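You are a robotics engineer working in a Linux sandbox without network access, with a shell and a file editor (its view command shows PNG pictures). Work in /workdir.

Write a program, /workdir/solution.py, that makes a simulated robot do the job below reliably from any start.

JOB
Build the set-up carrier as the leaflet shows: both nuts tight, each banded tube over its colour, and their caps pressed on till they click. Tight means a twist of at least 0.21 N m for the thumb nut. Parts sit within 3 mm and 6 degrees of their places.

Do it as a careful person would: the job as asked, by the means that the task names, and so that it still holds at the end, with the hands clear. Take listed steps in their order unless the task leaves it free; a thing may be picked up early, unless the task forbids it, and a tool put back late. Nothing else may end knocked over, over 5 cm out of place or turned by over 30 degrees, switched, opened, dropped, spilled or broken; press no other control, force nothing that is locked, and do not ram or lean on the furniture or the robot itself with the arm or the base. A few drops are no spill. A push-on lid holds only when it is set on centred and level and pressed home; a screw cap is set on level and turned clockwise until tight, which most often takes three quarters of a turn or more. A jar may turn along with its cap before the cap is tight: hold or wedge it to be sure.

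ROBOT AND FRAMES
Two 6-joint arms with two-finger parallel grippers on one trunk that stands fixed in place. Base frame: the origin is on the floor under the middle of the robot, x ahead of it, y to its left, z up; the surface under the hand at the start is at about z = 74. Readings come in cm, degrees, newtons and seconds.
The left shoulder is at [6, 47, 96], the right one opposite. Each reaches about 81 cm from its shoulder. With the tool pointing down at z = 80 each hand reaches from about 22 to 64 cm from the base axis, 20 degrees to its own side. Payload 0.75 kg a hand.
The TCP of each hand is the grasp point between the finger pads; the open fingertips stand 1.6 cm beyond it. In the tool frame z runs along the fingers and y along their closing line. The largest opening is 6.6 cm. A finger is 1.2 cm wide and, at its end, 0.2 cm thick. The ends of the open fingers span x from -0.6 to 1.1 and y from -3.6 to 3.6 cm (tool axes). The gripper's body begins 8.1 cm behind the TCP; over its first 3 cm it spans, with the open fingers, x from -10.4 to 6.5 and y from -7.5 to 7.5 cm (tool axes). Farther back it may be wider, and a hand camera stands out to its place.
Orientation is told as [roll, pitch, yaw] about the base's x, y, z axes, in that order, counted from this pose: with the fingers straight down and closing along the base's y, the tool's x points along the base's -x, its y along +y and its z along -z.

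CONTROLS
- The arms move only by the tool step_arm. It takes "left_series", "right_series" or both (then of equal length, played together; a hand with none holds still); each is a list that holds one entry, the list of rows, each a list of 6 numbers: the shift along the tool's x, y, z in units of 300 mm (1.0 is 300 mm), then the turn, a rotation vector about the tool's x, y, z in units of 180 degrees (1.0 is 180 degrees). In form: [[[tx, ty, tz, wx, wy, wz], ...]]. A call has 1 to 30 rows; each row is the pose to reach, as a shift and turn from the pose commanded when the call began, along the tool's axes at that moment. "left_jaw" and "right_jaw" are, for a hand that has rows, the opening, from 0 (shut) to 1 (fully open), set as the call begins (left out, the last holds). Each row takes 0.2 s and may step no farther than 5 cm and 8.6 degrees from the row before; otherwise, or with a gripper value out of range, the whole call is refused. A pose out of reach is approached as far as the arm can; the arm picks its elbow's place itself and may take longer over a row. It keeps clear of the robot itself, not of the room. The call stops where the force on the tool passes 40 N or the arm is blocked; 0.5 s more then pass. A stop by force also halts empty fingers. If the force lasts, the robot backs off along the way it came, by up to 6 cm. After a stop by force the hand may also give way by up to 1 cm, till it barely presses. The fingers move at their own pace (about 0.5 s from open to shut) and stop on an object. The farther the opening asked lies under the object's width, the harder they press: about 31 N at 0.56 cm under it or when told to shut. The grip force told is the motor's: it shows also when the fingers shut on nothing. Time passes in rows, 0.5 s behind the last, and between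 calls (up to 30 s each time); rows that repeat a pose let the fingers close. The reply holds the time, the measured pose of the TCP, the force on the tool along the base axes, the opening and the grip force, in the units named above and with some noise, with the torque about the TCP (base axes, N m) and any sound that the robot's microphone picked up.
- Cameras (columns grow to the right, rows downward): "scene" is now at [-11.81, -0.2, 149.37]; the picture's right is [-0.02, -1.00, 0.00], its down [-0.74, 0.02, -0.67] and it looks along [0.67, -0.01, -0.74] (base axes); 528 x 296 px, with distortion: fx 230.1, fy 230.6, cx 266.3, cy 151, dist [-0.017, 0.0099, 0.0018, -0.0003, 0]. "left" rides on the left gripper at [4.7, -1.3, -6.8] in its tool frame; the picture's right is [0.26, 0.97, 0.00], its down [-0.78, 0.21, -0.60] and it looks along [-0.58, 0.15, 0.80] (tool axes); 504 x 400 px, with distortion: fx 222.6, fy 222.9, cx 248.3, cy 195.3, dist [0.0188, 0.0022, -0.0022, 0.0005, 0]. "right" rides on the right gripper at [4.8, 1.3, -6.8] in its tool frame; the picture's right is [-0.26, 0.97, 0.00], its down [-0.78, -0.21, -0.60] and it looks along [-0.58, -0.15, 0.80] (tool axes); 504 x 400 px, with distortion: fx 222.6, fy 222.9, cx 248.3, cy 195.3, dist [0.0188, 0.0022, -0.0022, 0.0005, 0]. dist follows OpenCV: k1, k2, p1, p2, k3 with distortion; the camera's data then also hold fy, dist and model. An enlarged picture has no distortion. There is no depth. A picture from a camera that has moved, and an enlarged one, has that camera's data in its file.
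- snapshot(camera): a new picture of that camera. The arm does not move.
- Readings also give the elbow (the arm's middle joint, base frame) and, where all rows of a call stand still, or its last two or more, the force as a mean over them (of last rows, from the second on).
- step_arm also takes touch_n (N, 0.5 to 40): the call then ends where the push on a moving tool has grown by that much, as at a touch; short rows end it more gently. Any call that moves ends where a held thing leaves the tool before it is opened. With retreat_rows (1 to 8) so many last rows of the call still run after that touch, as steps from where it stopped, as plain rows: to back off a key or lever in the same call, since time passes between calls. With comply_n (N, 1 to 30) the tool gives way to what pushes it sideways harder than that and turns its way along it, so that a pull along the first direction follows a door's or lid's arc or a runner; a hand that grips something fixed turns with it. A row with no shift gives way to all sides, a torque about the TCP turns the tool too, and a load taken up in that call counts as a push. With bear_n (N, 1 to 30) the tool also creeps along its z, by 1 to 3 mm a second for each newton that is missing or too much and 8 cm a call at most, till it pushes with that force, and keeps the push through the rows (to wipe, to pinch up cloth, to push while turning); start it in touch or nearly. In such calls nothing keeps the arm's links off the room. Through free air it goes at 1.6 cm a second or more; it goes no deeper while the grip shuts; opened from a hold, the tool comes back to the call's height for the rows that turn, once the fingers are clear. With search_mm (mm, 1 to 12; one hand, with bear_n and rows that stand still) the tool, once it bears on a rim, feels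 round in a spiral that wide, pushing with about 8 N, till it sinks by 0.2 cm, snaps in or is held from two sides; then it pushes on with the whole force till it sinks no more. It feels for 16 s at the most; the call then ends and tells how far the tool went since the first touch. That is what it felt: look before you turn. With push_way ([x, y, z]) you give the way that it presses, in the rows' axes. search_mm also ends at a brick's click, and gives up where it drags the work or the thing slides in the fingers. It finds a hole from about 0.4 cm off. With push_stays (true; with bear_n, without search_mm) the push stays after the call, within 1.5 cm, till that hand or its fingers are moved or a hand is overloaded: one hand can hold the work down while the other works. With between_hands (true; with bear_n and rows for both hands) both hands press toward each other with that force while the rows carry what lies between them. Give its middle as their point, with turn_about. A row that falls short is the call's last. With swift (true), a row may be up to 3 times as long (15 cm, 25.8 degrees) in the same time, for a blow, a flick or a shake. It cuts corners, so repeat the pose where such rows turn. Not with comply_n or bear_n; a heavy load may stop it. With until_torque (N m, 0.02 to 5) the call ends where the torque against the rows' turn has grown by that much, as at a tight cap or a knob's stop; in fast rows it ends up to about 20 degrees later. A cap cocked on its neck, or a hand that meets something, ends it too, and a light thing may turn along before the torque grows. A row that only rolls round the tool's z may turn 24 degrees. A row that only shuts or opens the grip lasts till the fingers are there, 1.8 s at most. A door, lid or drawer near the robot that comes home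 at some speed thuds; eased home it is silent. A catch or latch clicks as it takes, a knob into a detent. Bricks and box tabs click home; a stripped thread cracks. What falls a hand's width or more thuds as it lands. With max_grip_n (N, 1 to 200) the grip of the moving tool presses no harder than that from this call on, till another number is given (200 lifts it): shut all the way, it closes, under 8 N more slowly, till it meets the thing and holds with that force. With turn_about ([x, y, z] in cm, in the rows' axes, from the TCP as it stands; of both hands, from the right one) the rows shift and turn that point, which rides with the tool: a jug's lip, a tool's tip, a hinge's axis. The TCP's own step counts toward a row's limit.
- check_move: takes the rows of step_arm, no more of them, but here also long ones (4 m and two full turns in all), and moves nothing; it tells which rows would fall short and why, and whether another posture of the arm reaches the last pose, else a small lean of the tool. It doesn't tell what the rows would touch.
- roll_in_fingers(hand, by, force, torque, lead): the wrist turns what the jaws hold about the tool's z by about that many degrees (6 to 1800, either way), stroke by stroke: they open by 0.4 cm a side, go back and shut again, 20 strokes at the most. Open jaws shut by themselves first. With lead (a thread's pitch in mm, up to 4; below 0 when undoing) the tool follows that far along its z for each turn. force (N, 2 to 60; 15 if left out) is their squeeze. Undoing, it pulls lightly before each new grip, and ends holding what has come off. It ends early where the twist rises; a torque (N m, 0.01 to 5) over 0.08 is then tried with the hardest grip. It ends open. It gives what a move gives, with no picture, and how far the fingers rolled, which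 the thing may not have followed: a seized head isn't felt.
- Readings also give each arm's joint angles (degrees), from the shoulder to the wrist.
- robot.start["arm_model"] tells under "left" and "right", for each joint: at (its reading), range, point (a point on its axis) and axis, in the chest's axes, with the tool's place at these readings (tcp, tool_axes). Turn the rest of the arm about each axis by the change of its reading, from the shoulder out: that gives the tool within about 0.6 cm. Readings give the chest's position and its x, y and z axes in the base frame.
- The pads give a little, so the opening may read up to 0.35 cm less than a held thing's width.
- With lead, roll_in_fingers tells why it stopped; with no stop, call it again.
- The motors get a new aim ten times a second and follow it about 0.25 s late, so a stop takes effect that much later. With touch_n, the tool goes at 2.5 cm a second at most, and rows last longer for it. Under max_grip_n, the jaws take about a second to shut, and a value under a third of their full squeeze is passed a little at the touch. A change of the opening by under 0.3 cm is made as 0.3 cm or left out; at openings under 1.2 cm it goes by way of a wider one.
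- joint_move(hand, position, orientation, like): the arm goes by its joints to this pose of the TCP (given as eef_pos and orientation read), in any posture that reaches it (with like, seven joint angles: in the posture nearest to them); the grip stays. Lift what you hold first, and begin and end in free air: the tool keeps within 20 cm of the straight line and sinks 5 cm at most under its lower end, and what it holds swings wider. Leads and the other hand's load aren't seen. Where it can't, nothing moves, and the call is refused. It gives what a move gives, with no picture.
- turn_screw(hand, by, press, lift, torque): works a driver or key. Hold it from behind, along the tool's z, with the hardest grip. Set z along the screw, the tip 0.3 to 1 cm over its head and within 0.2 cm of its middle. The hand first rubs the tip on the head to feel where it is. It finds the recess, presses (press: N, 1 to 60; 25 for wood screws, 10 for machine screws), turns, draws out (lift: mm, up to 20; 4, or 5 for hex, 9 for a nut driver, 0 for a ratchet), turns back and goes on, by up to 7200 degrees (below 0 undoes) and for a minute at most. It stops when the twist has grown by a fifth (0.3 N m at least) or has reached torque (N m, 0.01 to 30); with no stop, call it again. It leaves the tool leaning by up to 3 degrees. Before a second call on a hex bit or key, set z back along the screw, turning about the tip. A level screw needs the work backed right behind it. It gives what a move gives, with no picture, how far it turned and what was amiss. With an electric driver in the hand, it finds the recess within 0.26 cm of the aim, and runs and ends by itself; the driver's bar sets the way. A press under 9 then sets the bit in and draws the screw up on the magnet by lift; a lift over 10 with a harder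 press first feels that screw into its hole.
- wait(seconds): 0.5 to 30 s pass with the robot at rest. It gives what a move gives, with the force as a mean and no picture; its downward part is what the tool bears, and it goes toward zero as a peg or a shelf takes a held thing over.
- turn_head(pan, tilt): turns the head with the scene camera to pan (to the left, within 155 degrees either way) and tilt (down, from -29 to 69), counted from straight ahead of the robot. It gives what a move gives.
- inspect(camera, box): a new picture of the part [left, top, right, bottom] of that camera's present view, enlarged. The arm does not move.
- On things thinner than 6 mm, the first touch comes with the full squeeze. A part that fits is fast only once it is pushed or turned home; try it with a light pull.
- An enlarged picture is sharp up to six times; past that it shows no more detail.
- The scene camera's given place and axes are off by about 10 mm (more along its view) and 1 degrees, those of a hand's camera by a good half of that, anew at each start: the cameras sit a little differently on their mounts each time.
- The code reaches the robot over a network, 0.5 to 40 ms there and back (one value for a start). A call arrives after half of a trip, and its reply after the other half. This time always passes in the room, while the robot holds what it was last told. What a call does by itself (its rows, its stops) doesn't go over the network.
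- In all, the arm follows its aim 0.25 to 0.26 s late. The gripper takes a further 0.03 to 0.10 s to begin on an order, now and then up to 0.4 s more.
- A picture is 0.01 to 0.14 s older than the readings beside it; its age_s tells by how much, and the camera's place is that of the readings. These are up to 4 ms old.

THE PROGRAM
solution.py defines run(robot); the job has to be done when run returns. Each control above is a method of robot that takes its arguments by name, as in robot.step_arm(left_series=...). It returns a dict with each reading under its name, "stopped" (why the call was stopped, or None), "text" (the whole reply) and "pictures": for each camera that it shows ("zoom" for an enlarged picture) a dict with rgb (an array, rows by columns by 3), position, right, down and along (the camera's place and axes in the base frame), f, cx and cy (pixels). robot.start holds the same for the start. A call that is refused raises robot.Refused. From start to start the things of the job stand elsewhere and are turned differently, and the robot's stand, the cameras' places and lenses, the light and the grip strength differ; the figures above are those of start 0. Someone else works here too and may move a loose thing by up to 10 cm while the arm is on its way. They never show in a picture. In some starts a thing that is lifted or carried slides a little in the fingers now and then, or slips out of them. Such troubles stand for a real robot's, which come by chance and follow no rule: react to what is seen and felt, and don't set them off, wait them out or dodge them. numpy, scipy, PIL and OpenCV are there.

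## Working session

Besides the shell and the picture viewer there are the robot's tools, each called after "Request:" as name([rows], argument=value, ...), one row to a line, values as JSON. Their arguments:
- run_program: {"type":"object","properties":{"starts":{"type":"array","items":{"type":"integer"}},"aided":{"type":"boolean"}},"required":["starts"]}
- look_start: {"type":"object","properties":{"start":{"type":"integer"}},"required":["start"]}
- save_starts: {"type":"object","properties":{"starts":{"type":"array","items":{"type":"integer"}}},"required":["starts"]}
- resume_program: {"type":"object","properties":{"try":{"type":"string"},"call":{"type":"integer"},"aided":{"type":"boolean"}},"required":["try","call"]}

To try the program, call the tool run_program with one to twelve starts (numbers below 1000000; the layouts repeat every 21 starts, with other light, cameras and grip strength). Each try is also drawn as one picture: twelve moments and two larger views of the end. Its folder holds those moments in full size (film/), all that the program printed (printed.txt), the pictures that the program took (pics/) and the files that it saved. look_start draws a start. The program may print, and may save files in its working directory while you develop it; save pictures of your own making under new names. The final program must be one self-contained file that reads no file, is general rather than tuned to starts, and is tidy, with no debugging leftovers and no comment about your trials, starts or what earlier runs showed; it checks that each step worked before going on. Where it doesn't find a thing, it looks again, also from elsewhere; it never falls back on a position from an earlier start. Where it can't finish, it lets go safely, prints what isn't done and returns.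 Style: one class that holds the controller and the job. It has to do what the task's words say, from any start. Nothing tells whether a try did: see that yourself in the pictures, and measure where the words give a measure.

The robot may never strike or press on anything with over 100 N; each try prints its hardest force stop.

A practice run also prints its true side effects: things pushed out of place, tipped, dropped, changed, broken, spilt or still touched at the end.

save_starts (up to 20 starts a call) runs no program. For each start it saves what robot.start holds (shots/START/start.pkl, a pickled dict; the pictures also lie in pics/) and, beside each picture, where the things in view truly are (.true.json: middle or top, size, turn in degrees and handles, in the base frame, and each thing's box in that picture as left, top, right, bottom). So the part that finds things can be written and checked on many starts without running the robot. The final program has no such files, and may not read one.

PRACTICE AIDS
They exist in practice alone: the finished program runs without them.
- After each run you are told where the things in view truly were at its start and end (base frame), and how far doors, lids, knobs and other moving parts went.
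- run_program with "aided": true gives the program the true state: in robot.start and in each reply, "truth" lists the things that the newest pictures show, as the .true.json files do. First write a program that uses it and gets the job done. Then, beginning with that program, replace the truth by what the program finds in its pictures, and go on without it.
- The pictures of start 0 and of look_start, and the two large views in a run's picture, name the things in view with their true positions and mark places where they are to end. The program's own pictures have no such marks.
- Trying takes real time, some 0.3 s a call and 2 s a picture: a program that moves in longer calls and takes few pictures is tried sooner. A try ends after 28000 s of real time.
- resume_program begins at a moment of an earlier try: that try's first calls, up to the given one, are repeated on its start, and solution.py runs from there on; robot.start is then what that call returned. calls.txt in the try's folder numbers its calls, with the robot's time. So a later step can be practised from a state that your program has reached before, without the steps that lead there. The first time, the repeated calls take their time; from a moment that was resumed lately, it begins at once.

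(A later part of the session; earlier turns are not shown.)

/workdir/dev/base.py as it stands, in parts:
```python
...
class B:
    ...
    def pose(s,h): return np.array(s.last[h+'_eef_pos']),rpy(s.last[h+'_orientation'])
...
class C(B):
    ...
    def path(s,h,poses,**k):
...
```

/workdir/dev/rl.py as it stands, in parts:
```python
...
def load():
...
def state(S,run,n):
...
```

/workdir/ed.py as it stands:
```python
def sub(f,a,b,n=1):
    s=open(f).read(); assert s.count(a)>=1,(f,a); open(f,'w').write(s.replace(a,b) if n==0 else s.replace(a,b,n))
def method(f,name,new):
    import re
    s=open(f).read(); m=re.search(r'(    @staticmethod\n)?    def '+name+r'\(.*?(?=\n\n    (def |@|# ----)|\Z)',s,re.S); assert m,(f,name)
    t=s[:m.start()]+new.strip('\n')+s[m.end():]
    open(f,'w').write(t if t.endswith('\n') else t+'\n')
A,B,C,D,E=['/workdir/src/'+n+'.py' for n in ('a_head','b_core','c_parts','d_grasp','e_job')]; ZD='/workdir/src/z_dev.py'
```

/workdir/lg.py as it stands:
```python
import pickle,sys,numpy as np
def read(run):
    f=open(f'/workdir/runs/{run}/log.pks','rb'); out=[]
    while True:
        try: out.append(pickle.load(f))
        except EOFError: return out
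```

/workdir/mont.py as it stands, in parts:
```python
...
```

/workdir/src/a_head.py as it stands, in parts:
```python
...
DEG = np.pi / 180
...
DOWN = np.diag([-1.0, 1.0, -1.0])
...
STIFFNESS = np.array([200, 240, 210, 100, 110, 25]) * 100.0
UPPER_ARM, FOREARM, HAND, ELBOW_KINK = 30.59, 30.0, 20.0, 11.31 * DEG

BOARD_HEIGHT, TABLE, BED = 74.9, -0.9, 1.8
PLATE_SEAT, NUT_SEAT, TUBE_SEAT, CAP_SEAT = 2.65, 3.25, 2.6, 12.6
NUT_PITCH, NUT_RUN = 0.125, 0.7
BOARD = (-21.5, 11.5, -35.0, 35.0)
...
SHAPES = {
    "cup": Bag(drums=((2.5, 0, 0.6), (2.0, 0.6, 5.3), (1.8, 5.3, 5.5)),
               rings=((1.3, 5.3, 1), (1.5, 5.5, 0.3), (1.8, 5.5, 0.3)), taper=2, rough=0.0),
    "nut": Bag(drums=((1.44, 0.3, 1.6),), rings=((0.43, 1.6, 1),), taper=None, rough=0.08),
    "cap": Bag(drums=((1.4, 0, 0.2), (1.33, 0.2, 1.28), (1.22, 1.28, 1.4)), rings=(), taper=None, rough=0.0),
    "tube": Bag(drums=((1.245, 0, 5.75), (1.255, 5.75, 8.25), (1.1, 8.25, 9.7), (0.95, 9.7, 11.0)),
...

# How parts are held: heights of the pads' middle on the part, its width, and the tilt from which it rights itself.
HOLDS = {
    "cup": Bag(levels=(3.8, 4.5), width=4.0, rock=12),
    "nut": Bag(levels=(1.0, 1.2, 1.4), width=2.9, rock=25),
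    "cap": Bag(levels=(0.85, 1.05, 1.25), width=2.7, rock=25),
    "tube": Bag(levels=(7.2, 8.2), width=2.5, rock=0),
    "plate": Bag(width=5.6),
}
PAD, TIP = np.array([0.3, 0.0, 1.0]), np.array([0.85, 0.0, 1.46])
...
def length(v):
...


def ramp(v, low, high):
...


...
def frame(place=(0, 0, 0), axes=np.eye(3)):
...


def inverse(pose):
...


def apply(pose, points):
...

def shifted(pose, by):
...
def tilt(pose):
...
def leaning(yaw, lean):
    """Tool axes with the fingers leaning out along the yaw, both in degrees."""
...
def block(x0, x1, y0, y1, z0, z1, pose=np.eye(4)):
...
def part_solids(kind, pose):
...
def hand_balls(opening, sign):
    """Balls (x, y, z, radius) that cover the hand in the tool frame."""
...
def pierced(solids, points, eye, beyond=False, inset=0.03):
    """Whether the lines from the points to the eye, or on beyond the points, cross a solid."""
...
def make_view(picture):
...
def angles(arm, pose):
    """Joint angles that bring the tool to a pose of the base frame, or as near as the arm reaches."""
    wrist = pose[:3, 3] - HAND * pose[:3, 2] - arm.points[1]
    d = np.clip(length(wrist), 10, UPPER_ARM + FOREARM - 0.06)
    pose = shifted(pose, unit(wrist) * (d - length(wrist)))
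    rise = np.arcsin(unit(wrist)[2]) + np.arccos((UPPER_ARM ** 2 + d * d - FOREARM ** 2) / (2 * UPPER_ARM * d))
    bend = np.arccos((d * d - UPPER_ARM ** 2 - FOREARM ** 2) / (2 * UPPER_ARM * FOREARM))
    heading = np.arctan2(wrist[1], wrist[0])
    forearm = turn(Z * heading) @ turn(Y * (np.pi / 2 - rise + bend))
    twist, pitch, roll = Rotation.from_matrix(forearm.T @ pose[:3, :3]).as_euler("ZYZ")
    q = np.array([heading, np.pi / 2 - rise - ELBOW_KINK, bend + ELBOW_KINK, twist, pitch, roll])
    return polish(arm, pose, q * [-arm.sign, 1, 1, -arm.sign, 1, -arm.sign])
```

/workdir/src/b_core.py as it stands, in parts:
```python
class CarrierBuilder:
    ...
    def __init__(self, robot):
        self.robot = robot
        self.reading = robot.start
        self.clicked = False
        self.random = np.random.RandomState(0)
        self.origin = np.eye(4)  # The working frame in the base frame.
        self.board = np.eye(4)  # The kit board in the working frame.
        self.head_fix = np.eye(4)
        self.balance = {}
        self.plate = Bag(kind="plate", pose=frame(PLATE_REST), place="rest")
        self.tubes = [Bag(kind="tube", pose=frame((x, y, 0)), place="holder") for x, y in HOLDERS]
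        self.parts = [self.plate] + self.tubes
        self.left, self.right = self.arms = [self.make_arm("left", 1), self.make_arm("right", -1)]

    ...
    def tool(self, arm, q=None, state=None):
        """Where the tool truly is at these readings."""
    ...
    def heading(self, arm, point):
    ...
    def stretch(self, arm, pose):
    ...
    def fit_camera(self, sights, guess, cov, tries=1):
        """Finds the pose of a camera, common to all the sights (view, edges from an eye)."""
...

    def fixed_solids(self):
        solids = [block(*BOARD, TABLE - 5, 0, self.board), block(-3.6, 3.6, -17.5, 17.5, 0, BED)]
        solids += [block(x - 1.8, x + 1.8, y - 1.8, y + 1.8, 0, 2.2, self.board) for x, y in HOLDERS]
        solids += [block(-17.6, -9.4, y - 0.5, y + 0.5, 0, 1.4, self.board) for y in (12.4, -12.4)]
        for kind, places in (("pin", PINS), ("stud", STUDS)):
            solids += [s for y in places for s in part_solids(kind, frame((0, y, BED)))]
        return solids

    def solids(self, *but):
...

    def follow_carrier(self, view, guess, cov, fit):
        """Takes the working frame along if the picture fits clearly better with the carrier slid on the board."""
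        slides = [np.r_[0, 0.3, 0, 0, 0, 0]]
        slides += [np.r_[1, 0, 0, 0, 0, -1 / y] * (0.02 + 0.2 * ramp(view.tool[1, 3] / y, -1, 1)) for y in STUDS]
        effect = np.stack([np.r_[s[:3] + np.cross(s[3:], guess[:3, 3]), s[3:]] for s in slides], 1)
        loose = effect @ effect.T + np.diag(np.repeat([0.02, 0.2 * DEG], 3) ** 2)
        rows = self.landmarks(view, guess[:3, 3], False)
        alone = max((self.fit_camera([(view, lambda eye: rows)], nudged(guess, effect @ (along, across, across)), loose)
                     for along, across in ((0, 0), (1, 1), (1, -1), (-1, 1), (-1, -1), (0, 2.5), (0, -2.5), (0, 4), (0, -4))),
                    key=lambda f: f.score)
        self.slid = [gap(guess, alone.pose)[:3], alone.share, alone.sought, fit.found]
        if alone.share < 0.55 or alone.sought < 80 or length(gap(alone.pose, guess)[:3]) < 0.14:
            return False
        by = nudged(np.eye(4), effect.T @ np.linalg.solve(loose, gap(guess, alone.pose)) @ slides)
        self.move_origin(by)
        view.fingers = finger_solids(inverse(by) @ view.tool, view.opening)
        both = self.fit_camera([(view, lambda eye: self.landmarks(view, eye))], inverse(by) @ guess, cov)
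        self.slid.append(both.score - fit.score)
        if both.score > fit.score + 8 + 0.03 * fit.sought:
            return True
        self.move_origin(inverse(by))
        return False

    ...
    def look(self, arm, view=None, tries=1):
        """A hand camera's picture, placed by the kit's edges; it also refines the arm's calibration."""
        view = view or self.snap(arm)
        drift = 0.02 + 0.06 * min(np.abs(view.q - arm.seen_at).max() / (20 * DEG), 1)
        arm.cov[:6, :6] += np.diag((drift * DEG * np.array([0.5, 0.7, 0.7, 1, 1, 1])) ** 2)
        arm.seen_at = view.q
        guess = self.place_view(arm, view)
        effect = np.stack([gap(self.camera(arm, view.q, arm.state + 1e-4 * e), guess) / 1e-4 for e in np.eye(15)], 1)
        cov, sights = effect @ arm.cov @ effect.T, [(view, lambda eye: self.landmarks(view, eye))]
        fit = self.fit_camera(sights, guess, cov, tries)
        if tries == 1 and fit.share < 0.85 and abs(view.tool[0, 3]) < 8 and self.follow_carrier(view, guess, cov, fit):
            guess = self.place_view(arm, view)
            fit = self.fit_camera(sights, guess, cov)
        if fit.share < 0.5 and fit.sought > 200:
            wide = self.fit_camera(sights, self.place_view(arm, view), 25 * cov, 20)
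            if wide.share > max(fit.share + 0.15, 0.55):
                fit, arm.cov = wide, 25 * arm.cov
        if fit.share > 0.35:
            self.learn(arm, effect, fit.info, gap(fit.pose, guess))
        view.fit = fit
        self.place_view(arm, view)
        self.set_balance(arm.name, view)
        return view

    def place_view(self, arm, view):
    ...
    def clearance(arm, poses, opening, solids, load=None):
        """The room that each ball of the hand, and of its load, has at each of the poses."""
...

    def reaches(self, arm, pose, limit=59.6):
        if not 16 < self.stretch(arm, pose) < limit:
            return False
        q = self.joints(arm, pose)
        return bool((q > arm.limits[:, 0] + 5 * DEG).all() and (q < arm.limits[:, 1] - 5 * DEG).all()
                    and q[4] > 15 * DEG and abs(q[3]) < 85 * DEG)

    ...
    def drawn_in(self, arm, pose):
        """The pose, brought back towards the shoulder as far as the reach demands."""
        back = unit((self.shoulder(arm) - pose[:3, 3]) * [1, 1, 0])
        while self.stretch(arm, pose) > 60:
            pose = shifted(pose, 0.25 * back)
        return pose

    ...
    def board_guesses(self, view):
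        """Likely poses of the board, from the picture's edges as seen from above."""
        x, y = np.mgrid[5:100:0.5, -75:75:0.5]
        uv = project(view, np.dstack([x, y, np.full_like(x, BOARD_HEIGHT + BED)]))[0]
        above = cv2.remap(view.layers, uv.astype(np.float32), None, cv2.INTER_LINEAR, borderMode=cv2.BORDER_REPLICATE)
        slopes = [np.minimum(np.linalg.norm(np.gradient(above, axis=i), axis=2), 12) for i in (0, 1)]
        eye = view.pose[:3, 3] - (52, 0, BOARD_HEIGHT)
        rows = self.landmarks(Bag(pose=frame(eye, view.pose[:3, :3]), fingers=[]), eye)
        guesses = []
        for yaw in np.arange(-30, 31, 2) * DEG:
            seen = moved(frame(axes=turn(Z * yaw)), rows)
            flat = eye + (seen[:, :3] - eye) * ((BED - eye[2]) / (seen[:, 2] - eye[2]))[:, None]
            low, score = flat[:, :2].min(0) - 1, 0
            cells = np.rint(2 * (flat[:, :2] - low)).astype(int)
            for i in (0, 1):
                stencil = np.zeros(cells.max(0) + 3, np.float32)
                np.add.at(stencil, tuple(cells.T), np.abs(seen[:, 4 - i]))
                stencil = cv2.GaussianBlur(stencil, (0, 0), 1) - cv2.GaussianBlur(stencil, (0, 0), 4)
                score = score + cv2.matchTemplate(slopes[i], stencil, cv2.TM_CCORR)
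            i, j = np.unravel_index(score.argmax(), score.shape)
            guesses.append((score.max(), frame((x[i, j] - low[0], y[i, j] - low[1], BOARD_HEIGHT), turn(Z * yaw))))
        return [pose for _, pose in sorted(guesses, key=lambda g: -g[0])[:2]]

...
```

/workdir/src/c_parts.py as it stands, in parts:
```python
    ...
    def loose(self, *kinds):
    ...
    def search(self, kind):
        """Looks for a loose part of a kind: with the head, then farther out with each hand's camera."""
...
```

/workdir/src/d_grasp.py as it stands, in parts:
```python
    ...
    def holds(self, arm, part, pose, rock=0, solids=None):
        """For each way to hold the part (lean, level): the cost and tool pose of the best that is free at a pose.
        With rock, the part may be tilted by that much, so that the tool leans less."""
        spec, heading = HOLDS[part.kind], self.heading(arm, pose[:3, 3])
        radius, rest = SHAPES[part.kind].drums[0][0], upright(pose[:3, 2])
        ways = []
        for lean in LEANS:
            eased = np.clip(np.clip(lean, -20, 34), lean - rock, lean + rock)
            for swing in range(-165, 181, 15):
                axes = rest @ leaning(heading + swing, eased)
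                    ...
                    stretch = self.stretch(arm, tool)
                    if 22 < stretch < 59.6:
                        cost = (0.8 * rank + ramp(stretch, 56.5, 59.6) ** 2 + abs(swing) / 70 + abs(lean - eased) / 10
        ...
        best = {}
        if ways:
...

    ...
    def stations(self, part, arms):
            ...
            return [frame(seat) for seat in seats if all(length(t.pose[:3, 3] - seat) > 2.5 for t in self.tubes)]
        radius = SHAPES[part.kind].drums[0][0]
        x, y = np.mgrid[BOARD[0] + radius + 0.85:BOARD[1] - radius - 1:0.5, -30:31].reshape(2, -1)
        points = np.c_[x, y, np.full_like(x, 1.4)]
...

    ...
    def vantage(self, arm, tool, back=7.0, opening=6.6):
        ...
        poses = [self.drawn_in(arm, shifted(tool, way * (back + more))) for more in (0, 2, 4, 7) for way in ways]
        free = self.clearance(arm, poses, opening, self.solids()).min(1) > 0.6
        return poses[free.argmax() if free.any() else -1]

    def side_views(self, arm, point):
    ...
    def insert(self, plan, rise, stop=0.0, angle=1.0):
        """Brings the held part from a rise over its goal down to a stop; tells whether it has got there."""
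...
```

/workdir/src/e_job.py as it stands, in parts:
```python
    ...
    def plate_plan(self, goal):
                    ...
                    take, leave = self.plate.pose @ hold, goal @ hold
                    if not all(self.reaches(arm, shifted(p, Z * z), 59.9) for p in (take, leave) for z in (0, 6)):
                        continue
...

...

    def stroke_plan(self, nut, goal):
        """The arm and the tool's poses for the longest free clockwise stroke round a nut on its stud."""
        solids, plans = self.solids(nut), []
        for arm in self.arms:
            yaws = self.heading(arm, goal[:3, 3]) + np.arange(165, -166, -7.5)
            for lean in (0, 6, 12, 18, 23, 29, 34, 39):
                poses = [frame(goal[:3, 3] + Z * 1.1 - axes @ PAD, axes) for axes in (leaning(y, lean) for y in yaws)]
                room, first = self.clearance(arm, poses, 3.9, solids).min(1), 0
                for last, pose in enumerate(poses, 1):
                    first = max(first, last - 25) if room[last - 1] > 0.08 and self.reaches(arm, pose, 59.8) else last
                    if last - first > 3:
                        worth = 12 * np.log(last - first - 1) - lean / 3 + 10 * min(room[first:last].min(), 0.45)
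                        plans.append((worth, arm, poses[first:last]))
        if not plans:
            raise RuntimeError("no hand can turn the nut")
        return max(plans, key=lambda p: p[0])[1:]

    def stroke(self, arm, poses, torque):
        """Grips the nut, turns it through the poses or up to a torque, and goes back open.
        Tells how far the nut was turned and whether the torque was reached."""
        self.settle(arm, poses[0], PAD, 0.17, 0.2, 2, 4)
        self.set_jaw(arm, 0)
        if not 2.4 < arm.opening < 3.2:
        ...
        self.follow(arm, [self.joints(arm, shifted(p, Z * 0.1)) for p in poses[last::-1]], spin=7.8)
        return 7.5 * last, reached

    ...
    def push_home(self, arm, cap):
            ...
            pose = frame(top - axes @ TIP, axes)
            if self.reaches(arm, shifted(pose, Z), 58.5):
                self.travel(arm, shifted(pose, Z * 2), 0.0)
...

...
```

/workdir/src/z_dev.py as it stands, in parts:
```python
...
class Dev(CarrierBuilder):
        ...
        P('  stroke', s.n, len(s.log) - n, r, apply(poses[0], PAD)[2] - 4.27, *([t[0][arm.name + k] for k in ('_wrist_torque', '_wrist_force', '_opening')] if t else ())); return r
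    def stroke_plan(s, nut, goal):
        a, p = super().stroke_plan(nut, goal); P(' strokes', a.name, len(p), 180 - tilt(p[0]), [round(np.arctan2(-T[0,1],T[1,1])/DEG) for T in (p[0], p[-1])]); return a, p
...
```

```bash
cd /workdir && ls runs/021_start127/film; cat dev/crop.py; tail -40 runs/021_start127/out.txt | cut -c1-260 | head -24
```

```text
00_0s.png
01_40s.png
02_89s.png
03_129s.png
04_184s.png
05_261s.png
06_420s.png
07_587s.png
08_771s.png
09_908s.png
10_1072s.png
11_1200s.png
import sys; sys.path.insert(0,'/workdir')
from lg import *
import cv2
# crop raw pictures round the cyan overlay:  crop.py OUT run:file ...
out=[]; cache={}
for a in sys.argv[2:]:
    run,f=a.split(':'); import glob
    f=glob.glob(f'/workdir/runs/{run}/o{int(f):04d}_*')[-1]
    if run not in cache: cache[run]={n:r for n,c,k,r in read(run)}
    n=int(f.split('/')[-1][1:5]); o=cv2.imread(f).astype(int)
    m=(o[...,0]-o[...,2]>90)&(o[...,1]-o[...,2]>90); v,u=np.nonzero(m); cu,cv_=np.median(u)/1.5,np.median(v)/1.5; h=max(25,1.0*max(np.ptp(np.percentile(u,[2,98])),np.ptp(np.percentile(v,[2,98])))/1.5*0.8)
    rgb=list(cache[run][n]['pictures'].values())[0]['rgb']
    im=cv2.resize(cv2.getRectSubPix(rgb,(int(2*h),int(2*h)),(cu,cv_)),(300,300),interpolation=cv2.INTER_CUBIC)[...,::-1].copy(); cv2.putText(im,str(n),(3,14),0,0.5,(255,0,255)); out.append(im)
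while len(out)%4: out.append(0*out[0])
cv2.imwrite(sys.argv[1],np.vstack([np.hstack(out[i:i+4]) for i in range(0,len(out),4)]))
   # 644 step_arm None | right hand out of reach, approached as far as the arm can: row 1 (row 1: the arm would meet the robot's body; short by 0.4 cm and 0.0 degrees)
  look 645 r 0.10/375 [-25.9  -3.    7.4] d [0. 0. 0.] [0. 0. 0.]
  head 648 0.86
  head 649 0.81
  loose cap 1 [-21.63  -1.91  -0.81] ax[-28.7  -3.1] t30 TILTED 0.81 0.73 ERR [ 0.32 -0.05 -0.6 ] true t29
 plan cap [-21.63  -1.91  -0.81] ax[-28.7  -3.1] t30 -> right yaw7 lean46 roll-0 z0.27 st47.7 | yaw44 lean16 roll0 z13.85 st55.5 [ 0.  -9.3 12.6] True 7.82 0.45
 plan cap [-21.63  -1.91  -0.81] ax[-28.7  -3.1] t30 -> right yaw7 lean46 roll-0 z0.27 st47.7 | yaw44 lean16 roll0 z13.85 st55.5 [ 0.  -9.3 12.6] True 7.82 0.43
   # 650 step_arm None | right hand out of reach, approached as far as the arm can: row 30 (row 30: the arm would meet the robot's body; short by 0.7 cm and 1.0 degrees)
   # 652 step_arm None | right hand out of reach, approached as far as the arm can: row 1 (row 1: the arm would meet the robot's body; short by 0.4 cm and 0.0 degrees)
  look 653 r 0.07/374 [-25.9  -3.    7.3] d [0. 0. 0.] [0. 0. 0.]
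  head 656 0.86
  head 657 0.81
  loose cap 1 [-21.63  -1.91  -0.81] ax[-28.7  -3.2] t30 TILTED 0.8 0.73 ERR [ 0.32 -0.05 -0.61] true t29
 plan cap [-21.63  -1.91  -0.81] ax[-28.7  -3.2] t30 -> right yaw7 lean46 roll-0 z0.27 st47.7 | yaw44 lean16 roll0 z13.85 st55.5 [ 0.  -9.3 12.6] True 7.83 0.44
 plan cap [-21.63  -1.91  -0.81] ax[-28.7  -3.2] t30 -> right yaw7 lean46 roll-0 z0.27 st47.7 | yaw44 lean16 roll0 z13.85 st55.5 [ 0.  -9.3 12.6] True 7.83 0.44
   # 658 step_arm None | right hand out of reach, approached as far as the arm can: row 30 (row 30: the arm would meet the robot's body; short by 0.8 cm and 1.0 degrees)
  look 661 r 0.08/370 [-26.1  -3.1   7.3] d [0. 0. 0.] [0. 0. 0.]
  head 664 0.86
  head 665 0.81
  loose cap 1 [-21.63  -1.92  -0.8 ] ax[-28.9  -3. ] t31 TILTED 0.81 0.73 ERR [ 0.31 -0.05 -0.6 ] true t29
 plan cap [-21.63  -1.92  -0.8 ] ax[-28.9  -3. ] t31 -> right yaw7 lean47 roll-0 z0.28 st47.8 | yaw44 lean16 roll0 z13.85 st55.5 [ 0.  -9.3 12.6] True 7.81 0.45
 plan cap [-21.63  -1.92  -0.8 ] ax[-28.9  -3. ] t31 -> right yaw7 lean47 roll-0 z0.28 st47.8 | yaw44 lean16 roll0 z13.85 st55.5 [ 0.  -9.3 12.6] True 7.81 0.44
   # 666 step_arm None | right hand out of reach, approached as far as the arm can: row 30 (row 30: the arm would meet the robot's body; short by 0.5 cm and 0.0 degrees)
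   # 668 step_arm None | right hand out of reach, approached as far as the arm can: row 1 (row 1: the arm would meet the robot's body; short by 0.4 cm and 0.0 degrees)
```

```bash
cd /workdir && ls runs/021_start127/o06[45]*; python3 mont.py /tmp/m.png 2 0.7 runs/021_start127/film/10_1072s.png runs/021_start127/film/08_771s.png runs/021_start127/o0645_look.jpg runs/021_start127/o0661_look.jpg
```

```text
runs/021_start127/o0640_head.jpg
runs/021_start127/o0641_cap14.jpg
runs/021_start127/o0641_head.jpg
runs/021_start127/o0645_look.jpg
runs/021_start127/o0648_head.jpg
runs/021_start127/o0649_cap14.jpg
runs/021_start127/o0649_head.jpg
runs/021_start127/o0653_look.jpg
runs/021_start127/o0656_head.jpg
runs/021_start127/o0657_cap14.jpg
runs/021_start127/o0657_head.jpg
```

View /tmp/m.png

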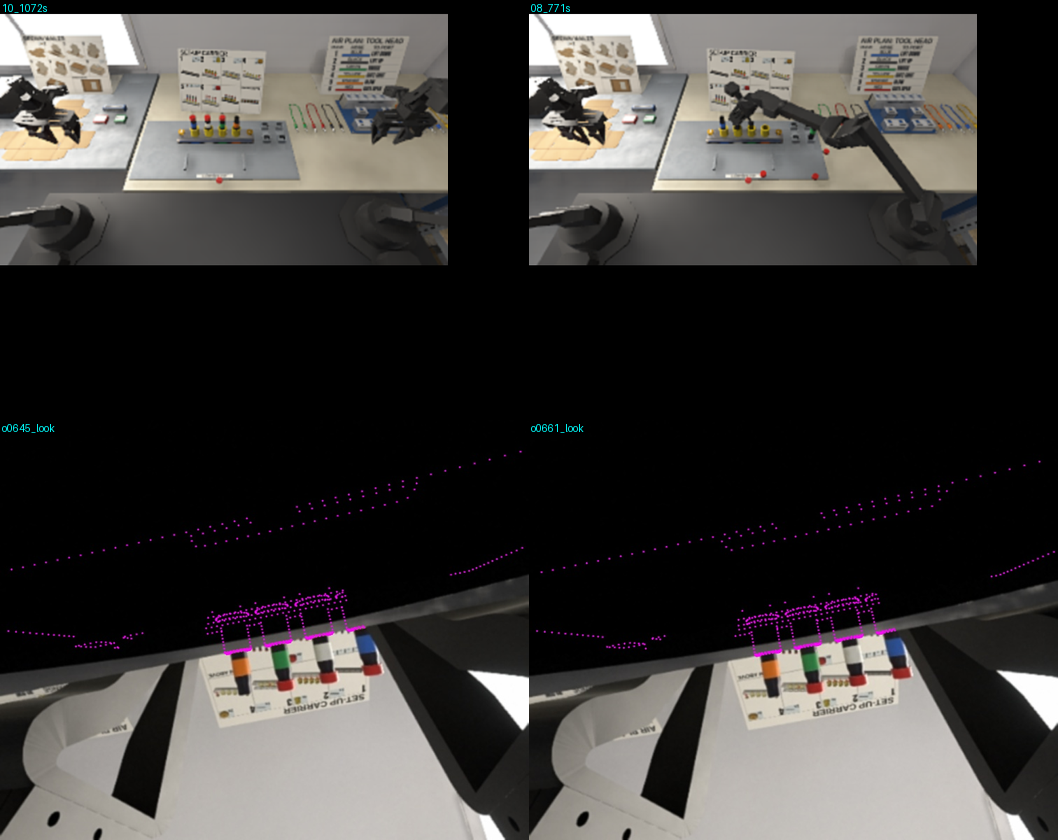

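```bash
cd /workdir && cat > dev/hd.py <<'E'
import sys; sys.path.insert(0,'/workdir'); sys.path.insert(0,'/workdir/dev')
from rl import *
S=load(); globals().update({k:v for k,v in vars(S).items() if k[0]!="_"})
np.set_printoptions(precision=2,suppress=True,linewidth=200)
def desc(pose): return f"{pose[:3,3].round(2)} ax{(pose[:3,2]).round(2)} t{tilt(pose):.0f}"
E
cat > dev/t2.py <<'E'
from hd import *
L={n:(c,k,r) for n,c,k,r in read('021_start127')}
def ray(v,u,w): return v.pose[:3,3], v.pose[:3,:3]@np.r_[(np.array([u,w])-v.centre)/v.focal,1]
sc=[r for n,(c,k,r) in L.items() if c=='snapshot' and k['camera']=='scene'][0]
v=make_view(sc['pictures']['scene']); col=v.rgb[:,270].mean(1); w=180+np.argmin(np.diff(col[180:]))+.5; a=ray(v,270,w); print(w,a)
cv2.imwrite('/tmp/s.png',cv2.resize(np.clip(v.rgb*1.6,0,255).astype(np.uint8)[...,::-1],None,fx=1.6,fy=1.6))
v=make_view(L[645][2]['pictures']['right']); col=v.rgb[:,150].mean(1); w=150+np.argmax(np.diff(col[150:260]))+.5; b=ray(v,150,w); print(w,b)
t=np.linalg.solve(np.c_[a[1][[0,2]],-b[1][[0,2]]],(b[0]-a[0])[[0,2]]); print(a[0]+t[0]*a[1],b[0]+t[1]*b[1])
r=L[644][2]; print(r['right_eef_pos'],r['right_orientation'])
for run in ('021_start127','021_start129','021_start139','021_start140'):
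  seen=[]
  for n,c,k,r in read(run):
    if "robot's body" in r.get('text',''):
        nm='right' if 'right_series' in k else 'left'; T=frame(r[nm+'_eef_pos'],Rotation.from_euler('xyz',np.array(r[nm+'_orientation'])*DEG).as_matrix()@DOWN)
        if any(length(T[:3,3]-s)<1.5 for s in seen): continue
        seen.append(T[:3,3]); B=hand_balls(6.6,1 if nm=='left' else -1); p=apply(T,B[:,:3])
        print(run,n,nm,T[:3,3],'cam',p[0],'wrist',p[3],'motor',p[28:36][p[28:36,2].argmin()],len(k[nm+'_series'][0]),[l for l in r['text'].split('\n') if 'body' in l][0][60:190])
E
cd dev && python3 t2.py
```

```text
207.5 (array([-12.26,  -0.  , 148.76]), array([ 0.43, -0.02, -0.93]))
233.5 (array([14.45,  0.96, 83.76]), array([ 0.95, -0.55, -0.13]))
[18.16 -1.07 83.26] [18.16 -1.16 83.26]
[22.62, 0.36, 81.89] [2.2, -42.6, 2.6]
021_start127 592 right [22.45  0.59 81.82] cam [13.42  1.31 83.89] wrist [ 9.15 -0.69 96.7 ] motor [20.58 -0.86 95.21] 30 ow 30 (row 30: the arm would meet the robot's body; short by 0.7 cm and 1.0 degrees)
021_start129 293 right [26.56  9.63 76.51] cam [29.01  5.76 84.59] wrist [20.82  6.8  95.46] motor [13.32 10.01 84.48] 5 ow 5 (row 5: the arm would meet the robot's body; short by 0.4 cm and 0.0 degrees)
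021_start139 276 left [29.22 38.81 79.23] cam [26.46 39.67 88.06] wrist [19.93 29.4  94.23] motor [19.46 26.92 80.79] 17 w 15 (row 15: the arm would meet the robot's body; short by 0.8 cm and 4.0 degrees)
021_start139 289 left [30.23 36.57 75.82] cam [27.01 37.65 84.47] wrist [18.92 28.17 90.01] motor [19.05 25.91 76.53] 5 w 1 (row 1: the arm would meet the robot's body; short by 0.9 cm and 1.0 degrees)
021_start140 264 left [24.24 25.25 80.6 ] cam [26.1  25.11 89.7 ] wrist [16.   26.46 98.78] motor [10.4  28.77 86.52] 21 w 20 (row 20: the arm would meet the robot's body; short by 1.0 cm and 1.0 degrees)
021_start140 272 left [23.86 25.49 79.09] cam [25.81 25.21 88.17] wrist [15.81 26.4  97.37] motor [10.08 28.88 85.21] 2 w 2 (row 2: the arm would meet the robot's body; short by 1.3 cm and 2.0 degrees)
```

View /tmp/s.png

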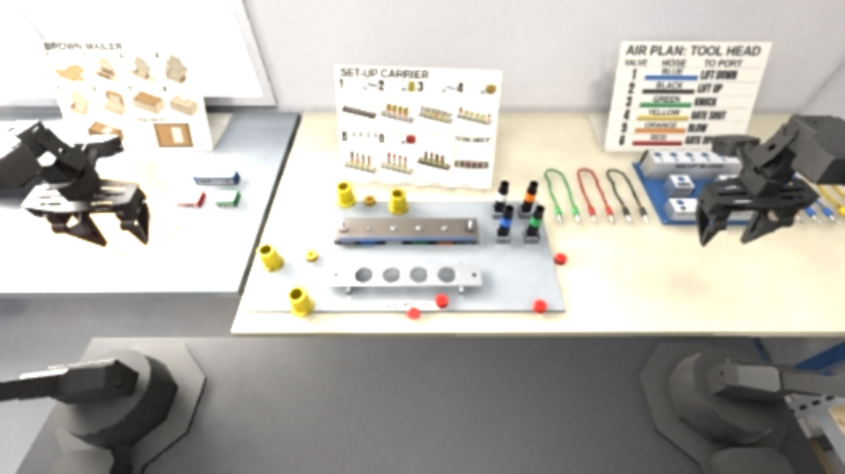

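```bash
cd /workdir && cat > dev/tr.py <<'E'
from hd import *
import glob
for run in sys.argv[1:]:
    L=sorted(read(run),key=lambda x:x[0]); known=[]; out=[]
    for n,c,k,r in L:
        if 'left_eef_pos' in r: hands=[np.array(r[a+'_eef_pos']) for a in('left','right')]
        for t in r.get('truth') or []:
            p=np.array(t['centre']); nm=t['name']
            if nm.split()[-1] not in('cup','nut','cap','tube','plate','carrier'): continue
            if not any(a==nm and length(p-q)<1.0 for a,q in known):
                dh=min(length(p-h) for h in hands)
                if n>14 and dh>5.5: out.append(f"{n} {nm.split()[-1]} {p} t{t['tilt']} dh{dh:.0f}")
                known.append((nm,p))
    print(run,out)
E
cd dev && python3 tr.py $(cd ../runs; ls -d 021*) | cut -c1-400; grep -h "^  grip" ../runs/021*/out.txt | python3 -c "
import sys,re,numpy as np
for l in sys.stdin:
    m=re.search(r' d \[(.*?)\] \[(.*?)\]',l)
    if not m: print(l.strip()); continue
    a,b=[np.array(x.split(),float) for x in m.groups()]
    if np.abs(a).max()>0.3 or np.abs(b).max()>5: print(l[:130])
"
```

```text
021_start126 ['21 carrier [49.  -6.  77.4] t0 dh23', '159 nut [34.6 14.  75.7] t0 dh8', '161 nut [33.1 12.8 75.7] t0 dh8']
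021_start127 ['16 carrier [49.   4.  77.4] t0 dh15', '274 nut [39.  -4.7 75.7] t0 dh10']
021_start128 ['16 carrier [54.  -6.  77.4] t0 dh16', '463 tube [54.  -2.7 89.3] t3 dh6', '468 tube [54.2 -3.  88.2] t1 dh6', '473 tube [54.1 -2.8 86.8] t1 dh6', '475 tube [54.1 -2.9 85.5] t1 dh6', '476 tube [54.  -2.9 84.1] t0 dh6', '477 tube [54.  -2.9 83. ] t0 dh6']
021_start129 ['22 carrier [49.  -1.  77.4] t0 dh22']
021_start130 ['21 carrier [54.  -1.  77.4] t0 dh23', '104 cup [58.4 24.7 77.6] t0 dh11']
021_start132 ['22 carrier [59.   9.  77.4] t0 dh22']
021_start133 ['16 carrier [49.  -1.  77.4] t0 dh16', '75 cup [48.6 22.2 77.6] t0 dh7']
021_start134 []
021_start136 ['16 carrier [54.   4.  77.4] t0 dh16']
021_start138 ['447 tube [ 24.  -48.2  94.3] t25 dh6']
021_start139 ['16 carrier [54.   4.  77.4] t0 dh15']
021_start140 ['21 carrier [49.  -6.  77.4] t0 dh22']
grip LOST 248 0.0
  grip 525 True 0.78 0.63 o 2.69 in [0.73 0.02 1.49] d [-0.2   0.02 -0.34] [-0.77 -3.43  0.65] sp [0.02 0.07 0.03] [-20.64 -29.06 
  grip 458 True 0.76 0.76 o 2.3 in [ 3.62 -0.39  9.77] d [ 0.74 -0.43  1.94] [-0.24  3.21  0.17] sp [0.02 0.02 0.04] [-2.18  5.43 
  grip 461 True 0.61 0.61 o 1.95 in [ 3.44 -0.06 10.6 ] d [-0.18  0.34  0.84] [ 0.92 -2.35 -0.43] sp [0.03 0.02 0.04] [0.18 3.84 7
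  grip 467 True 0.79 0.79 o 1.95 in [ 4.06  0.16 10.35] d [ 0.62  0.21 -0.26] [-3.81 -1.41  1.61] sp [0.02 0.01 0.03] [-0.62  2.71
  grip 513 True 0.87 0.78 o 2.59 in [0.39 0.02 1.89] d [-0.57  0.02 -0.16] [ 0.27  0.56 -0.08] sp [0.03 0.04 0.04] [-19.38  -9.41 
```

```bash
cd /workdir && grep -A9 "===== nut 1" runs/021_start126/out.txt | cut -c1-170; grep -A1 -m1 SAVED runs/021_start126/out.txt | head -1; grep -o "('nut'[^)]*)" runs/021_start126/out.txt | head -2;  grep -o "('cup', '[^)]*)" runs/021_start130/out.txt runs/021_start133/out.txt | cut -c1-80; grep "^ plan cup" runs/021_start130/out.txt | cut -c1-40 | uniq | head -14;  grep "^ plan cup" runs/021_start133/out.txt | cut -c1-40 | uniq | head -14; grep -l "grip 513 True 0.87 0.78" runs/021*/out.txt
```

```text
===== nut 1 155 212.2
 plan nut [-22.12  19.71  -0.97] ax[-24.3  -7.9] t26 -> left yaw-176 lean-3 roll-7 z0.10 st41.3 | yaw-41 lean23 roll0 z5.15 st49.5 [ 0.   15.5   3.95] True 5.89 0.31
 plan nut [-8.53 25.39 -0.  ] ax[-0. -0.] t0 -> left yaw-39 lean8 roll0 z1.00 st41.8 | yaw-41 lean8 roll0 z4.95 st54.9 [ 0.   15.5   3.95] True 1.41 0.33
 plan nut [-8.53 25.39 -0.  ] ax[-0. -0.] t0 -> left yaw-39 lean8 roll0 z1.00 st41.8 | yaw-41 lean8 roll0 z4.95 st54.9 [ 0.   15.5   3.95] True 1.41 0.34
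  loose nut 1 [-8.6  25.35 -0.  ] ax[-0. -0.] t0 flat 0.87 0.89 ERR [ 0.    0.05 -0.  ] true t0
 plan nut [-8.6  25.35 -0.  ] ax[-0. -0.] t0 -> left yaw-39 lean8 roll0 z1.00 st41.8 | yaw-41 lean8 roll0 z4.95 st54.9 [ 0.   15.5   3.95] True 1.41 0.36
  loose nut 1 [-14.46  20.11  -0.  ] ax[-0. -0.] t0 flat 0.9 0.87 ERR [ 0.04  0.11 -0.  ] true t0
 plan nut [-22.12  19.71  -0.97] ax[-24.3  -7.9] t26 -> left yaw-176 lean-3 roll-7 z0.10 st41.3 | yaw-41 lean23 roll0 z5.15 st49.5 [ 0.   15.5   3.95] True 5.89 0.32
 plan nut [-14.46  20.11  -0.  ] ax[-0. -0.] t0 -> left yaw-49 lean8 roll0 z1.00 st41.2 | yaw-41 lean8 roll0 z4.95 st54.9 [ 0.   15.5   3.95] True 1.41 0.38
 plan nut [-14.46  20.11  -0.  ] ax[-0. -0.] t0 -> left yaw-49 lean8 roll0 z1.00 st41.2 | yaw-41 lean8 roll0 z4.95 st54.9 [ 0.   15.5   3.95] True 1.41 0.38
SAVED 31
('nut', '[-22.12  19.71  -0.97] ax[-24.3  -7.9] t26')
('nut', '[-8.53 25.39 -0.  ] ax[-0. -0.] t0')
runs/021_start130/out.txt:('cup', '[-8.84 33.74 -0.  ] ax[-0. -0.] t0')
runs/021_start130/out.txt:('cup', '[13.82 31.84 -0.84] ax[11.9 -0.1] t12')
runs/021_start130/out.txt:('cup', '[ 6.13 31.05 -0.  ] ax[-0. -0.] t0')
runs/021_start130/out.txt:('cup', '[10.61 -4.09 -0.  ] ax[-0.  0.] t0')
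runs/021_start133/out.txt:('cup', '[ 4.9  24.43 -0.  ] ax[-0. -0.] t0')
runs/021_start133/out.txt:('cup', '[ 9.3  11.31 -0.  ] ax[-0. -0.] t0')
runs/021_start133/out.txt:('cup', '[-2.92 31.04 -0.  ] ax[-0. -0.] t0')
runs/021_start133/out.txt:('cup', '[-21.67  24.63  -0.4 ] ax[-18.2  -0.5] t18')
 plan cup [-8.84 33.74 -0.  ] ax[-0. -0.
 plan cup [13.82 31.84 -0.84] ax[11.9 -0
 plan cup [ 6.13 31.05 -0.  ] ax[-0. -0.
 plan cup [10.61 -4.09 -0.  ] ax[-0.  0.
 plan cup [10.63 -3.98 -0.  ] ax[-0. -0.
 plan cup [-8.84 33.74 -0.  ] ax[-0. -0.
 plan cup [13.82 31.84 -0.84] ax[11.9 -0
 plan cup [ 6.13 31.05 -0.  ] ax[-0. -0.
 plan cup [13.82 31.84 -0.84] ax[11.9 -0
 plan cup [13.11 31.5  -0.24] ax[12.  -0
 plan cup [-8.84 33.74 -0.  ] ax[-0. -0.
 plan cup [ 6.13 31.05 -0.  ] ax[-0. -0.
 plan cup [-8.84 33.74 -0.  ] ax[-0. -0.
 plan cup [-8.84 33.66 -0.  ] ax[-0.  0.
 plan cup [ 4.9  24.43 -0.  ] ax[-0. -0.
 plan cup [ 9.3  11.31 -0.  ] ax[-0. -0.
 plan cup [-2.92 31.04 -0.  ] ax[-0. -0.
 plan cup [-21.67  24.63  -0.4 ] ax[-18.
 plan cup [ 9.3  11.31 -0.  ] ax[-0. -0.
 plan cup [ 9.28 11.24 -0.  ] ax[-0.  0.
 plan cup [ 4.9  24.43 -0.  ] ax[-0. -0.
 plan cup [-2.92 31.04 -0.  ] ax[-0. -0.
 plan cup [-21.67  24.63  -0.4 ] ax[-18.
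 plan cup [ 4.9  24.43 -0.  ] ax[-0. -0.
 plan cup [ 4.87 24.36 -0.  ] ax[-0.  0.
 plan cup [-0.36 23.17  0.  ] ax[-0.  0.
 plan cup [-2.92 31.04 -0.  ] ax[-0. -0.
 plan cup [-21.67  24.63  -0.4 ] ax[-18.
runs/021_start129/out.txt
```

```bash
cd /workdir && cp -r src src_ctx4 && python3 - <<'E'
from ed import *
sub(A,'''    "nut": Bag(drums=((1.44, 0.3, 1.6),), rings=((0.43, 1.6, 1),), taper=None, rough=0.08),''',
'''    "nut": Bag(drums=((0.8, 0, 0.5), (1.44, 0.5, 1.6)), rings=((0.43, 0, 1), (0.43, 1.6, 1)), taper=None, rough=0.08),''')
sub(A,'''UPPER_ARM, FOREARM, HAND, ELBOW_KINK = 30.59, 30.0, 20.0, 11.31 * DEG
''','''UPPER_ARM, FOREARM, HAND, ELBOW_KINK = 30.59, 30.0, 20.0, 11.31 * DEG
REACH = 60.0  # From shoulder to wrist; a straighter arm is hard to steer.
JOLT = np.diag(np.r_[[0.3 * DEG] * 6, [0] * 6, 0.25, 0.25, 0.05] ** 2)  # What a bump may do to an arm's calibration.
''')
sub(A,"10, UPPER_ARM + FOREARM - 0.06)","10, REACH + 0.25)")
sub(A,'''# How parts are held: heights of the pads' middle on the part, its width, and the tilt from which it rights itself.
HOLDS = {
    "cup": Bag(levels=(3.8, 4.5), width=4.0, rock=12),
    "nut": Bag(levels=(1.0, 1.2, 1.4), width=2.9, rock=25),
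    "cap": Bag(levels=(0.85, 1.05, 1.25), width=2.7, rock=25),
    "tube": Bag(levels=(7.2, 8.2), width=2.5, rock=0),
    "plate": Bag(width=5.6),
}''','''# How parts are held: heights of the pads' middle on the part, its width, the tilt from which it rights
# itself, and the height over its place from which it goes in.
HOLDS = {
    "cup": Bag(levels=(3.8, 4.5), width=4.0, rock=12, rise=1.15),
    "nut": Bag(levels=(1.1, 1.25, 1.4), width=2.9, rock=22, rise=1.55),
    "cap": Bag(levels=(0.85, 1.05, 1.25), width=2.7, rock=25, rise=1.5),
    "tube": Bag(levels=(7.2, 8.2), width=2.5, rock=0, rise=5.2),
    "plate": Bag(width=5.6, rise=5.15),
}''')
sub(B,"self.origin = np.eye(4)  # The","self.origin = frame((52, 0, BOARD_HEIGHT))  # The")
sub(B,"eye = view.pose[:3, 3] - (52, 0, BOARD_HEIGHT)","eye = view.pose[:3, 3] - self.origin[:3, 3]")
sub(B,'''    def fixed_solids(self):''','''    def body(self):
        """The robot's platform and the feet of the arms."""
        base = inverse(self.origin)
        return [block(-30, 19, -65, 65, 0, 83.5, base)] + [block(-3, 15, y - 9, y + 9, 0, 99, base) for y in (47, -47)]

    def fixed_solids(self):''')
sub(B,'''part_solids(kind, frame((0, y, BED)))]
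        return solids
''','''part_solids(kind, frame((0, y, BED)))]
        return solids + self.body()
''')
sub(B,'''    def follow_carrier(self, view, guess, cov, fit):
        """Takes the working frame along if the picture fits clearly better with the carrier slid on the board."""''','''    def follow_carrier(self, view, guess, cov, score):
        """Takes the working frame along if the picture beats a score with the carrier slid on the board."""''')
sub(B,"alone.sought, fit.found]","alone.sought]")
sub(B,'''        self.slid.append(both.score - fit.score)
        if both.score > fit.score + 8 + 0.03 * fit.sought:''','''        self.slid.append(both.score - score)
        if both.score > score:''')
sub(B,'''        if tries == 1 and fit.share < 0.85 and abs(view.tool[0, 3]) < 8 and self.follow_carrier(view, guess, cov, fit):
            guess = self.place_view(arm, view)
            fit = self.fit_camera(sights, guess, cov)
        if fit.share < 0.5 and fit.sought > 200:
            wide = self.fit_camera(sights, self.place_view(arm, view), 25 * cov, 20)
            if wide.share > max(fit.share + 0.15, 0.55):
                fit, arm.cov = wide, 25 * arm.cov
''','''        if tries == 1 and fit.share < 0.85 and fit.sought > 100:
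            jolted = self.fit_camera(sights, guess, cov + effect @ JOLT @ effect.T, 8)
            better = fit.score + 8 + 0.03 * fit.sought
            if abs(view.tool[0, 3]) < 8 and self.follow_carrier(view, guess, cov, max(better, jolted.score + 3)):
                guess = self.place_view(arm, view)
                fit = self.fit_camera(sights, guess, cov)
            elif jolted.share > 0.55 and jolted.score > better + 0.05 * fit.sought:
                fit, arm.cov = jolted, arm.cov + JOLT
                self.slid = ['JOLT']
''')
sub(B,"while self.stretch(arm, pose) > 60:","while self.stretch(arm, pose) > REACH:")
sub(B,"def reaches(self, arm, pose, limit=59.6):\n        if not 16 < self.stretch(arm, pose) < limit:","def reaches(self, arm, pose, spare=0.4):\n        if not 16 < self.stretch(arm, pose) < REACH - spare:")
sub(E,"shifted(p, Z * z), 59.9)","shifted(p, Z * z), 0.1)")
sub(E,"shifted(pose, Z), 58.5)","shifted(pose, Z), 1.5)")
sub(D,"if 22 < stretch < 59.6:","if 22 < stretch < REACH - 0.4 and self.stretch(arm, shifted(tool, Z * spec.rise)) < REACH - 0.1:")
sub(D,"        radius = SHAPES[part.kind].drums[0][0]\n        x, y","        radius = max(SHAPES[part.kind].drums)[0]\n        x, y")
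sub(D,'''        free = self.clearance(arm, poses, opening, self.solids()).min(1) > 0.6
''','''        free = self.clearance(arm, poses, opening, self.solids()).min(1) > 0.6
        free &= ~pierced(self.body(), (poses @ arm.mount)[:, :3, 3], apply(tool, PAD) - 2.5 * X)
''')
method(E,'stroke_plan','''
    def stroke_plan(self, nut, goal):
        """The arm and the tool's poses for the longest free clockwise stroke round a nut on its stud."""
        solids, plans = self.solids(nut), []
        for arm in self.arms:
            yaws = self.heading(arm, goal[:3, 3]) + np.arange(165, -166, -NOTCH)
            for lean in (0, 6, 12, 18, 22, 24, 26, 28, 31, 35, 39, 43, 47):
                pad = goal[:3, 3] + Z * (1.1 + 0.35 * ramp(lean, 12, 24))
                poses = [frame(pad - axes @ PAD, axes) for axes in (leaning(yaw, lean) for yaw in yaws)]
                room, first = self.clearance(arm, poses, 3.9, solids).min(1), 0
                for last, pose in enumerate(poses):
                    free = room[last] > 0.08 and self.reaches(arm, pose, 0.1)
                    first = max(first, last - int(180 / NOTCH)) if free else last + 1
                    sweep = (last - first) * NOTCH
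                    if sweep > 20:
                        worth = (12 * np.log(sweep) + min(sweep, 50) - lean / 3
                                 + 10 * min(room[first:last + 1].min(), 0.45))
                        plans.append((worth, arm, poses[first:last:2] + [pose]))
        if not plans:
            raise RuntimeError("no hand can turn the nut")
        return max(plans, key=lambda p: p[0])[1:]
''')
sub(A,"NUT_PITCH, NUT_RUN = 0.125, 0.7","NUT_PITCH, NUT_RUN, NOTCH = 0.125, 0.7, 3.75")
sub(E,"return 7.5 * last, reached","return 2 * NOTCH * last, reached")
E
cat > dev/t1.py <<'E'
from hd import *
d=state(S,'021_start132',252)
goal=frame((0,-15.5,NUT_SEAT)); nut=d.loose('nut')[0]; solids=d.solids(nut)
arm=d.right
for lean in (22,24,26,28,31,35,39,43,47):
    out=''; ex=[]
    for yaw in np.arange(-40,140,2.5):
        axes=leaning(yaw,lean); p=frame(goal[:3,3]+Z*1.45-axes@PAD,axes)
        R=d.clearance(arm,[p],3.9,solids)[0]; room=R.min(); st=d.stretch(arm,p)
        ok=d.reaches(arm,p,0.1)
        out+= '#' if room>0.08 and ok else 'o' if room>-0.1 and ok else '-' if ok else ' '
        if yaw in(30,40,50): ex.append((round(room,2),hand_balls(3.9,-1)[R.argmin()]))
    print(f'{lean:3d}',out,*ex)
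t=time.time(); a,p=d.stroke_plan(nut,goal); print(a.name,len(p),180-tilt(p[0]),time.time()-t)
E
cd dev; python3 t1.py; cd ..; grep -n "nut" runs/021_start140/out.txt | grep -v "^.*plan" | cut -c1-150 | head -30; ls runs/021_start140/*.pkl
```

```text
 22                                                                          (np.float64(0.1), array([ 3.  , -4.75, -5.3 ,  0.29])) (np.float64(-0.24), array([ 2.95, -4.75, -6.7 ,  0.33])) (np.float64(0.63), array([ 2.95, -4.75, -6.7 ,  0.33]))
 24                           ##oo-----##                                    (np.float64(0.06), array([ 3.  , -4.75, -5.3 ,  0.29])) (np.float64(-0.43), array([ 2.95, -4.75, -6.7 ,  0.33])) (np.float64(0.43), array([ 2.95, -4.75, -6.7 ,  0.33]))
 26                       ######o------o#####                                (np.float64(0.04), array([ 3.  , -4.75, -5.3 ,  0.29])) (np.float64(-0.61), array([ 2.95, -4.75, -6.7 ,  0.33])) (np.float64(0.25), array([ 2.95, -4.75, -6.7 ,  0.33]))
 28                    #########o-------#######                              (np.float64(0.04), array([ 3.  , -4.75, -5.3 ,  0.29])) (np.float64(-0.75), array([ 2.95, -4.75, -6.7 ,  0.33])) (np.float64(0.09), array([ 2.95, -4.75, -6.7 ,  0.33]))
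 31                  ###########o--------#oo####--                           (np.float64(0.06), array([ 3.  , -4.75, -5.3 ,  0.29])) (np.float64(-0.57), array([ 2.95, -4.75, -6.7 ,  0.33])) (np.float64(-0.14), array([ 2.95, -4.75, -6.7 ,  0.33]))
 35                #############o-------------------                         (np.float64(-0.04), array([ 1.8, -6.4, -9.4,  1.7])) (np.float64(-0.54), array([ 2.95, -4.75, -6.7 ,  0.33])) (np.float64(-0.52), array([ 2.95, -4.75, -6.7 ,  0.33]))
 39              ###############o--------------------                        (np.float64(-0.01), array([ 1.8, -6.4, -9.4,  1.7])) (np.float64(-0.69), array([ 2.95, -4.75, -6.7 ,  0.33])) (np.float64(-0.86), array([ 1.8 , -4.57, -9.4 ,  1.7 ]))
 43             ###############oo---------------------                       (np.float64(-0.06), array([ 0. , -6.4, -9.4,  1.7])) (np.float64(-1.07), array([ 3.  , -4.75, -5.3 ,  0.29])) (np.float64(-1.29), array([ 1.8 , -4.57, -9.4 ,  1.7 ]))
 47             ###############o      ----------------                       (np.float64(-0.16), array([ 0. , -6.4, -9.4,  1.7])) (np.float64(-1.1), array([ 3.  , -4.75, -5.3 ,  0.29])) (np.float64(-1.01), array([ 1.8 , -4.57, -9.4 ,  1.7 ]))
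right 6 43.0 0.5618159770965576
11:  loose nut 1 [-15.26  21.21  -0.  ] ax[-0. -0.] t0 flat 0.82 0.85 ERR [ 0.04  0.01 -0.  ] true t0
12:  loose nut 1 [-21.79  31.12  -0.15] ax[-52.5  23. ] t89 TILTED 0.81 0.81 ERR [ 0.38  0.24 -0.65] true t90
24: [0.56 0.31 0.13]] [array([ -1.5, -23.5]), array([  6.5, -23.5]), array([ -1.5, -30.5]), array([  6.5, -30.5])] [('cup', '[-21.29  13.89  -0.  ] ax
95:===== nut 1 162 217.0
99:  loose nut 1 [-15.33  21.19  -0.  ] ax[-0.  0.] t0 flat 0.84 0.9 ERR [-0.03 -0.01 -0.  ] true t0
107: SEATED 189 nut True [ 0.05 15.5   3.93] ax[-0.6  0.3] t1 0.86 0.91 ERR [0.04 0.   0.03] true t0
126:===== nut 2 257 441.4
129:  loose nut 1 [-21.86  30.63  -0.21] ax[-53.   21.6] t87 TILTED 0.82 0.85 ERR [ 0.3  -0.27 -0.67] true t90
130:  loose nut 3 [-22.18  30.86   0.36] ax[-52.6  22.6] t89 TILTED 0.82 0.84 ERR [-0.02 -0.03 -0.13] true t90
143:  loose nut 1 [-22.07  30.81   0.5 ] ax[-50.   26.2] t100 TILTED 0.76 0.74 ERR [ 0.13 -0.02 -0.14] true t90
145:  loose nut 3 [-22.08  30.83   0.17] ax[-52.4  20.7] t100 TILTED 0.79 0.77 ERR [ 0.09 -0.09 -0.47] true t90
149:  loose nut 1 [-21.88  30.77  -0.01] ax[-53.5  20.4] t87 TILTED 0.82 0.84 ERR [ 0.27 -0.14 -0.48] true t90
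150:  loose nut 3 [-22.13  30.91   0.45] ax[-52.9  22. ] t90 TILTED 0.82 0.84 ERR [ 0.03  0.02 -0.05] true t90
164:  loose nut 1 [-22.07  30.82   0.56] ax[-50.8  24.2] t101 TILTED 0.78 0.75 ERR [ 0.13 -0.05 -0.1 ] true t90
166:  loose nut 3 [-22.07  30.82   0.28] ax[-52.7  19.6] t101 TILTED 0.8 0.75 ERR [ 0.09 -0.11 -0.38] true t90
170:  loose nut 1 [-21.76  30.7   -0.21] ax[-53.6  19.9] t87 TILTED 0.81 0.82 ERR [ 0.39 -0.22 -0.67] true t90
171:  loose nut 3 [-23.89  31.66   0.46] ax[ 52.8 -22.2] t90 TILTED 0.82 0.85 ERR [-0.25  0.15 -0.05] true t90
182:  loose nut 1 [-19.33   6.85  -0.  ] ax[-0. -0.] t0 flat 0.76 0.74 ERR [-0.03 -0.05 -0.  ] true t180
190: SEATED 355 nut True [  0.02 -15.55   3.93] ax[-0.1 -0.4] t0 0.6 0.56 ERR [ 0.01 -0.05  0.73] true t180
219:FAILED nut 2 a nut does not come tight
runs/021_start140/state107.pkl
runs/021_start140/state130.pkl
runs/021_start140/state162.pkl
runs/021_start140/state257.pkl
runs/021_start140/state31.pkl
runs/021_start140/state56.pkl
runs/021_start140/state83.pkl
```

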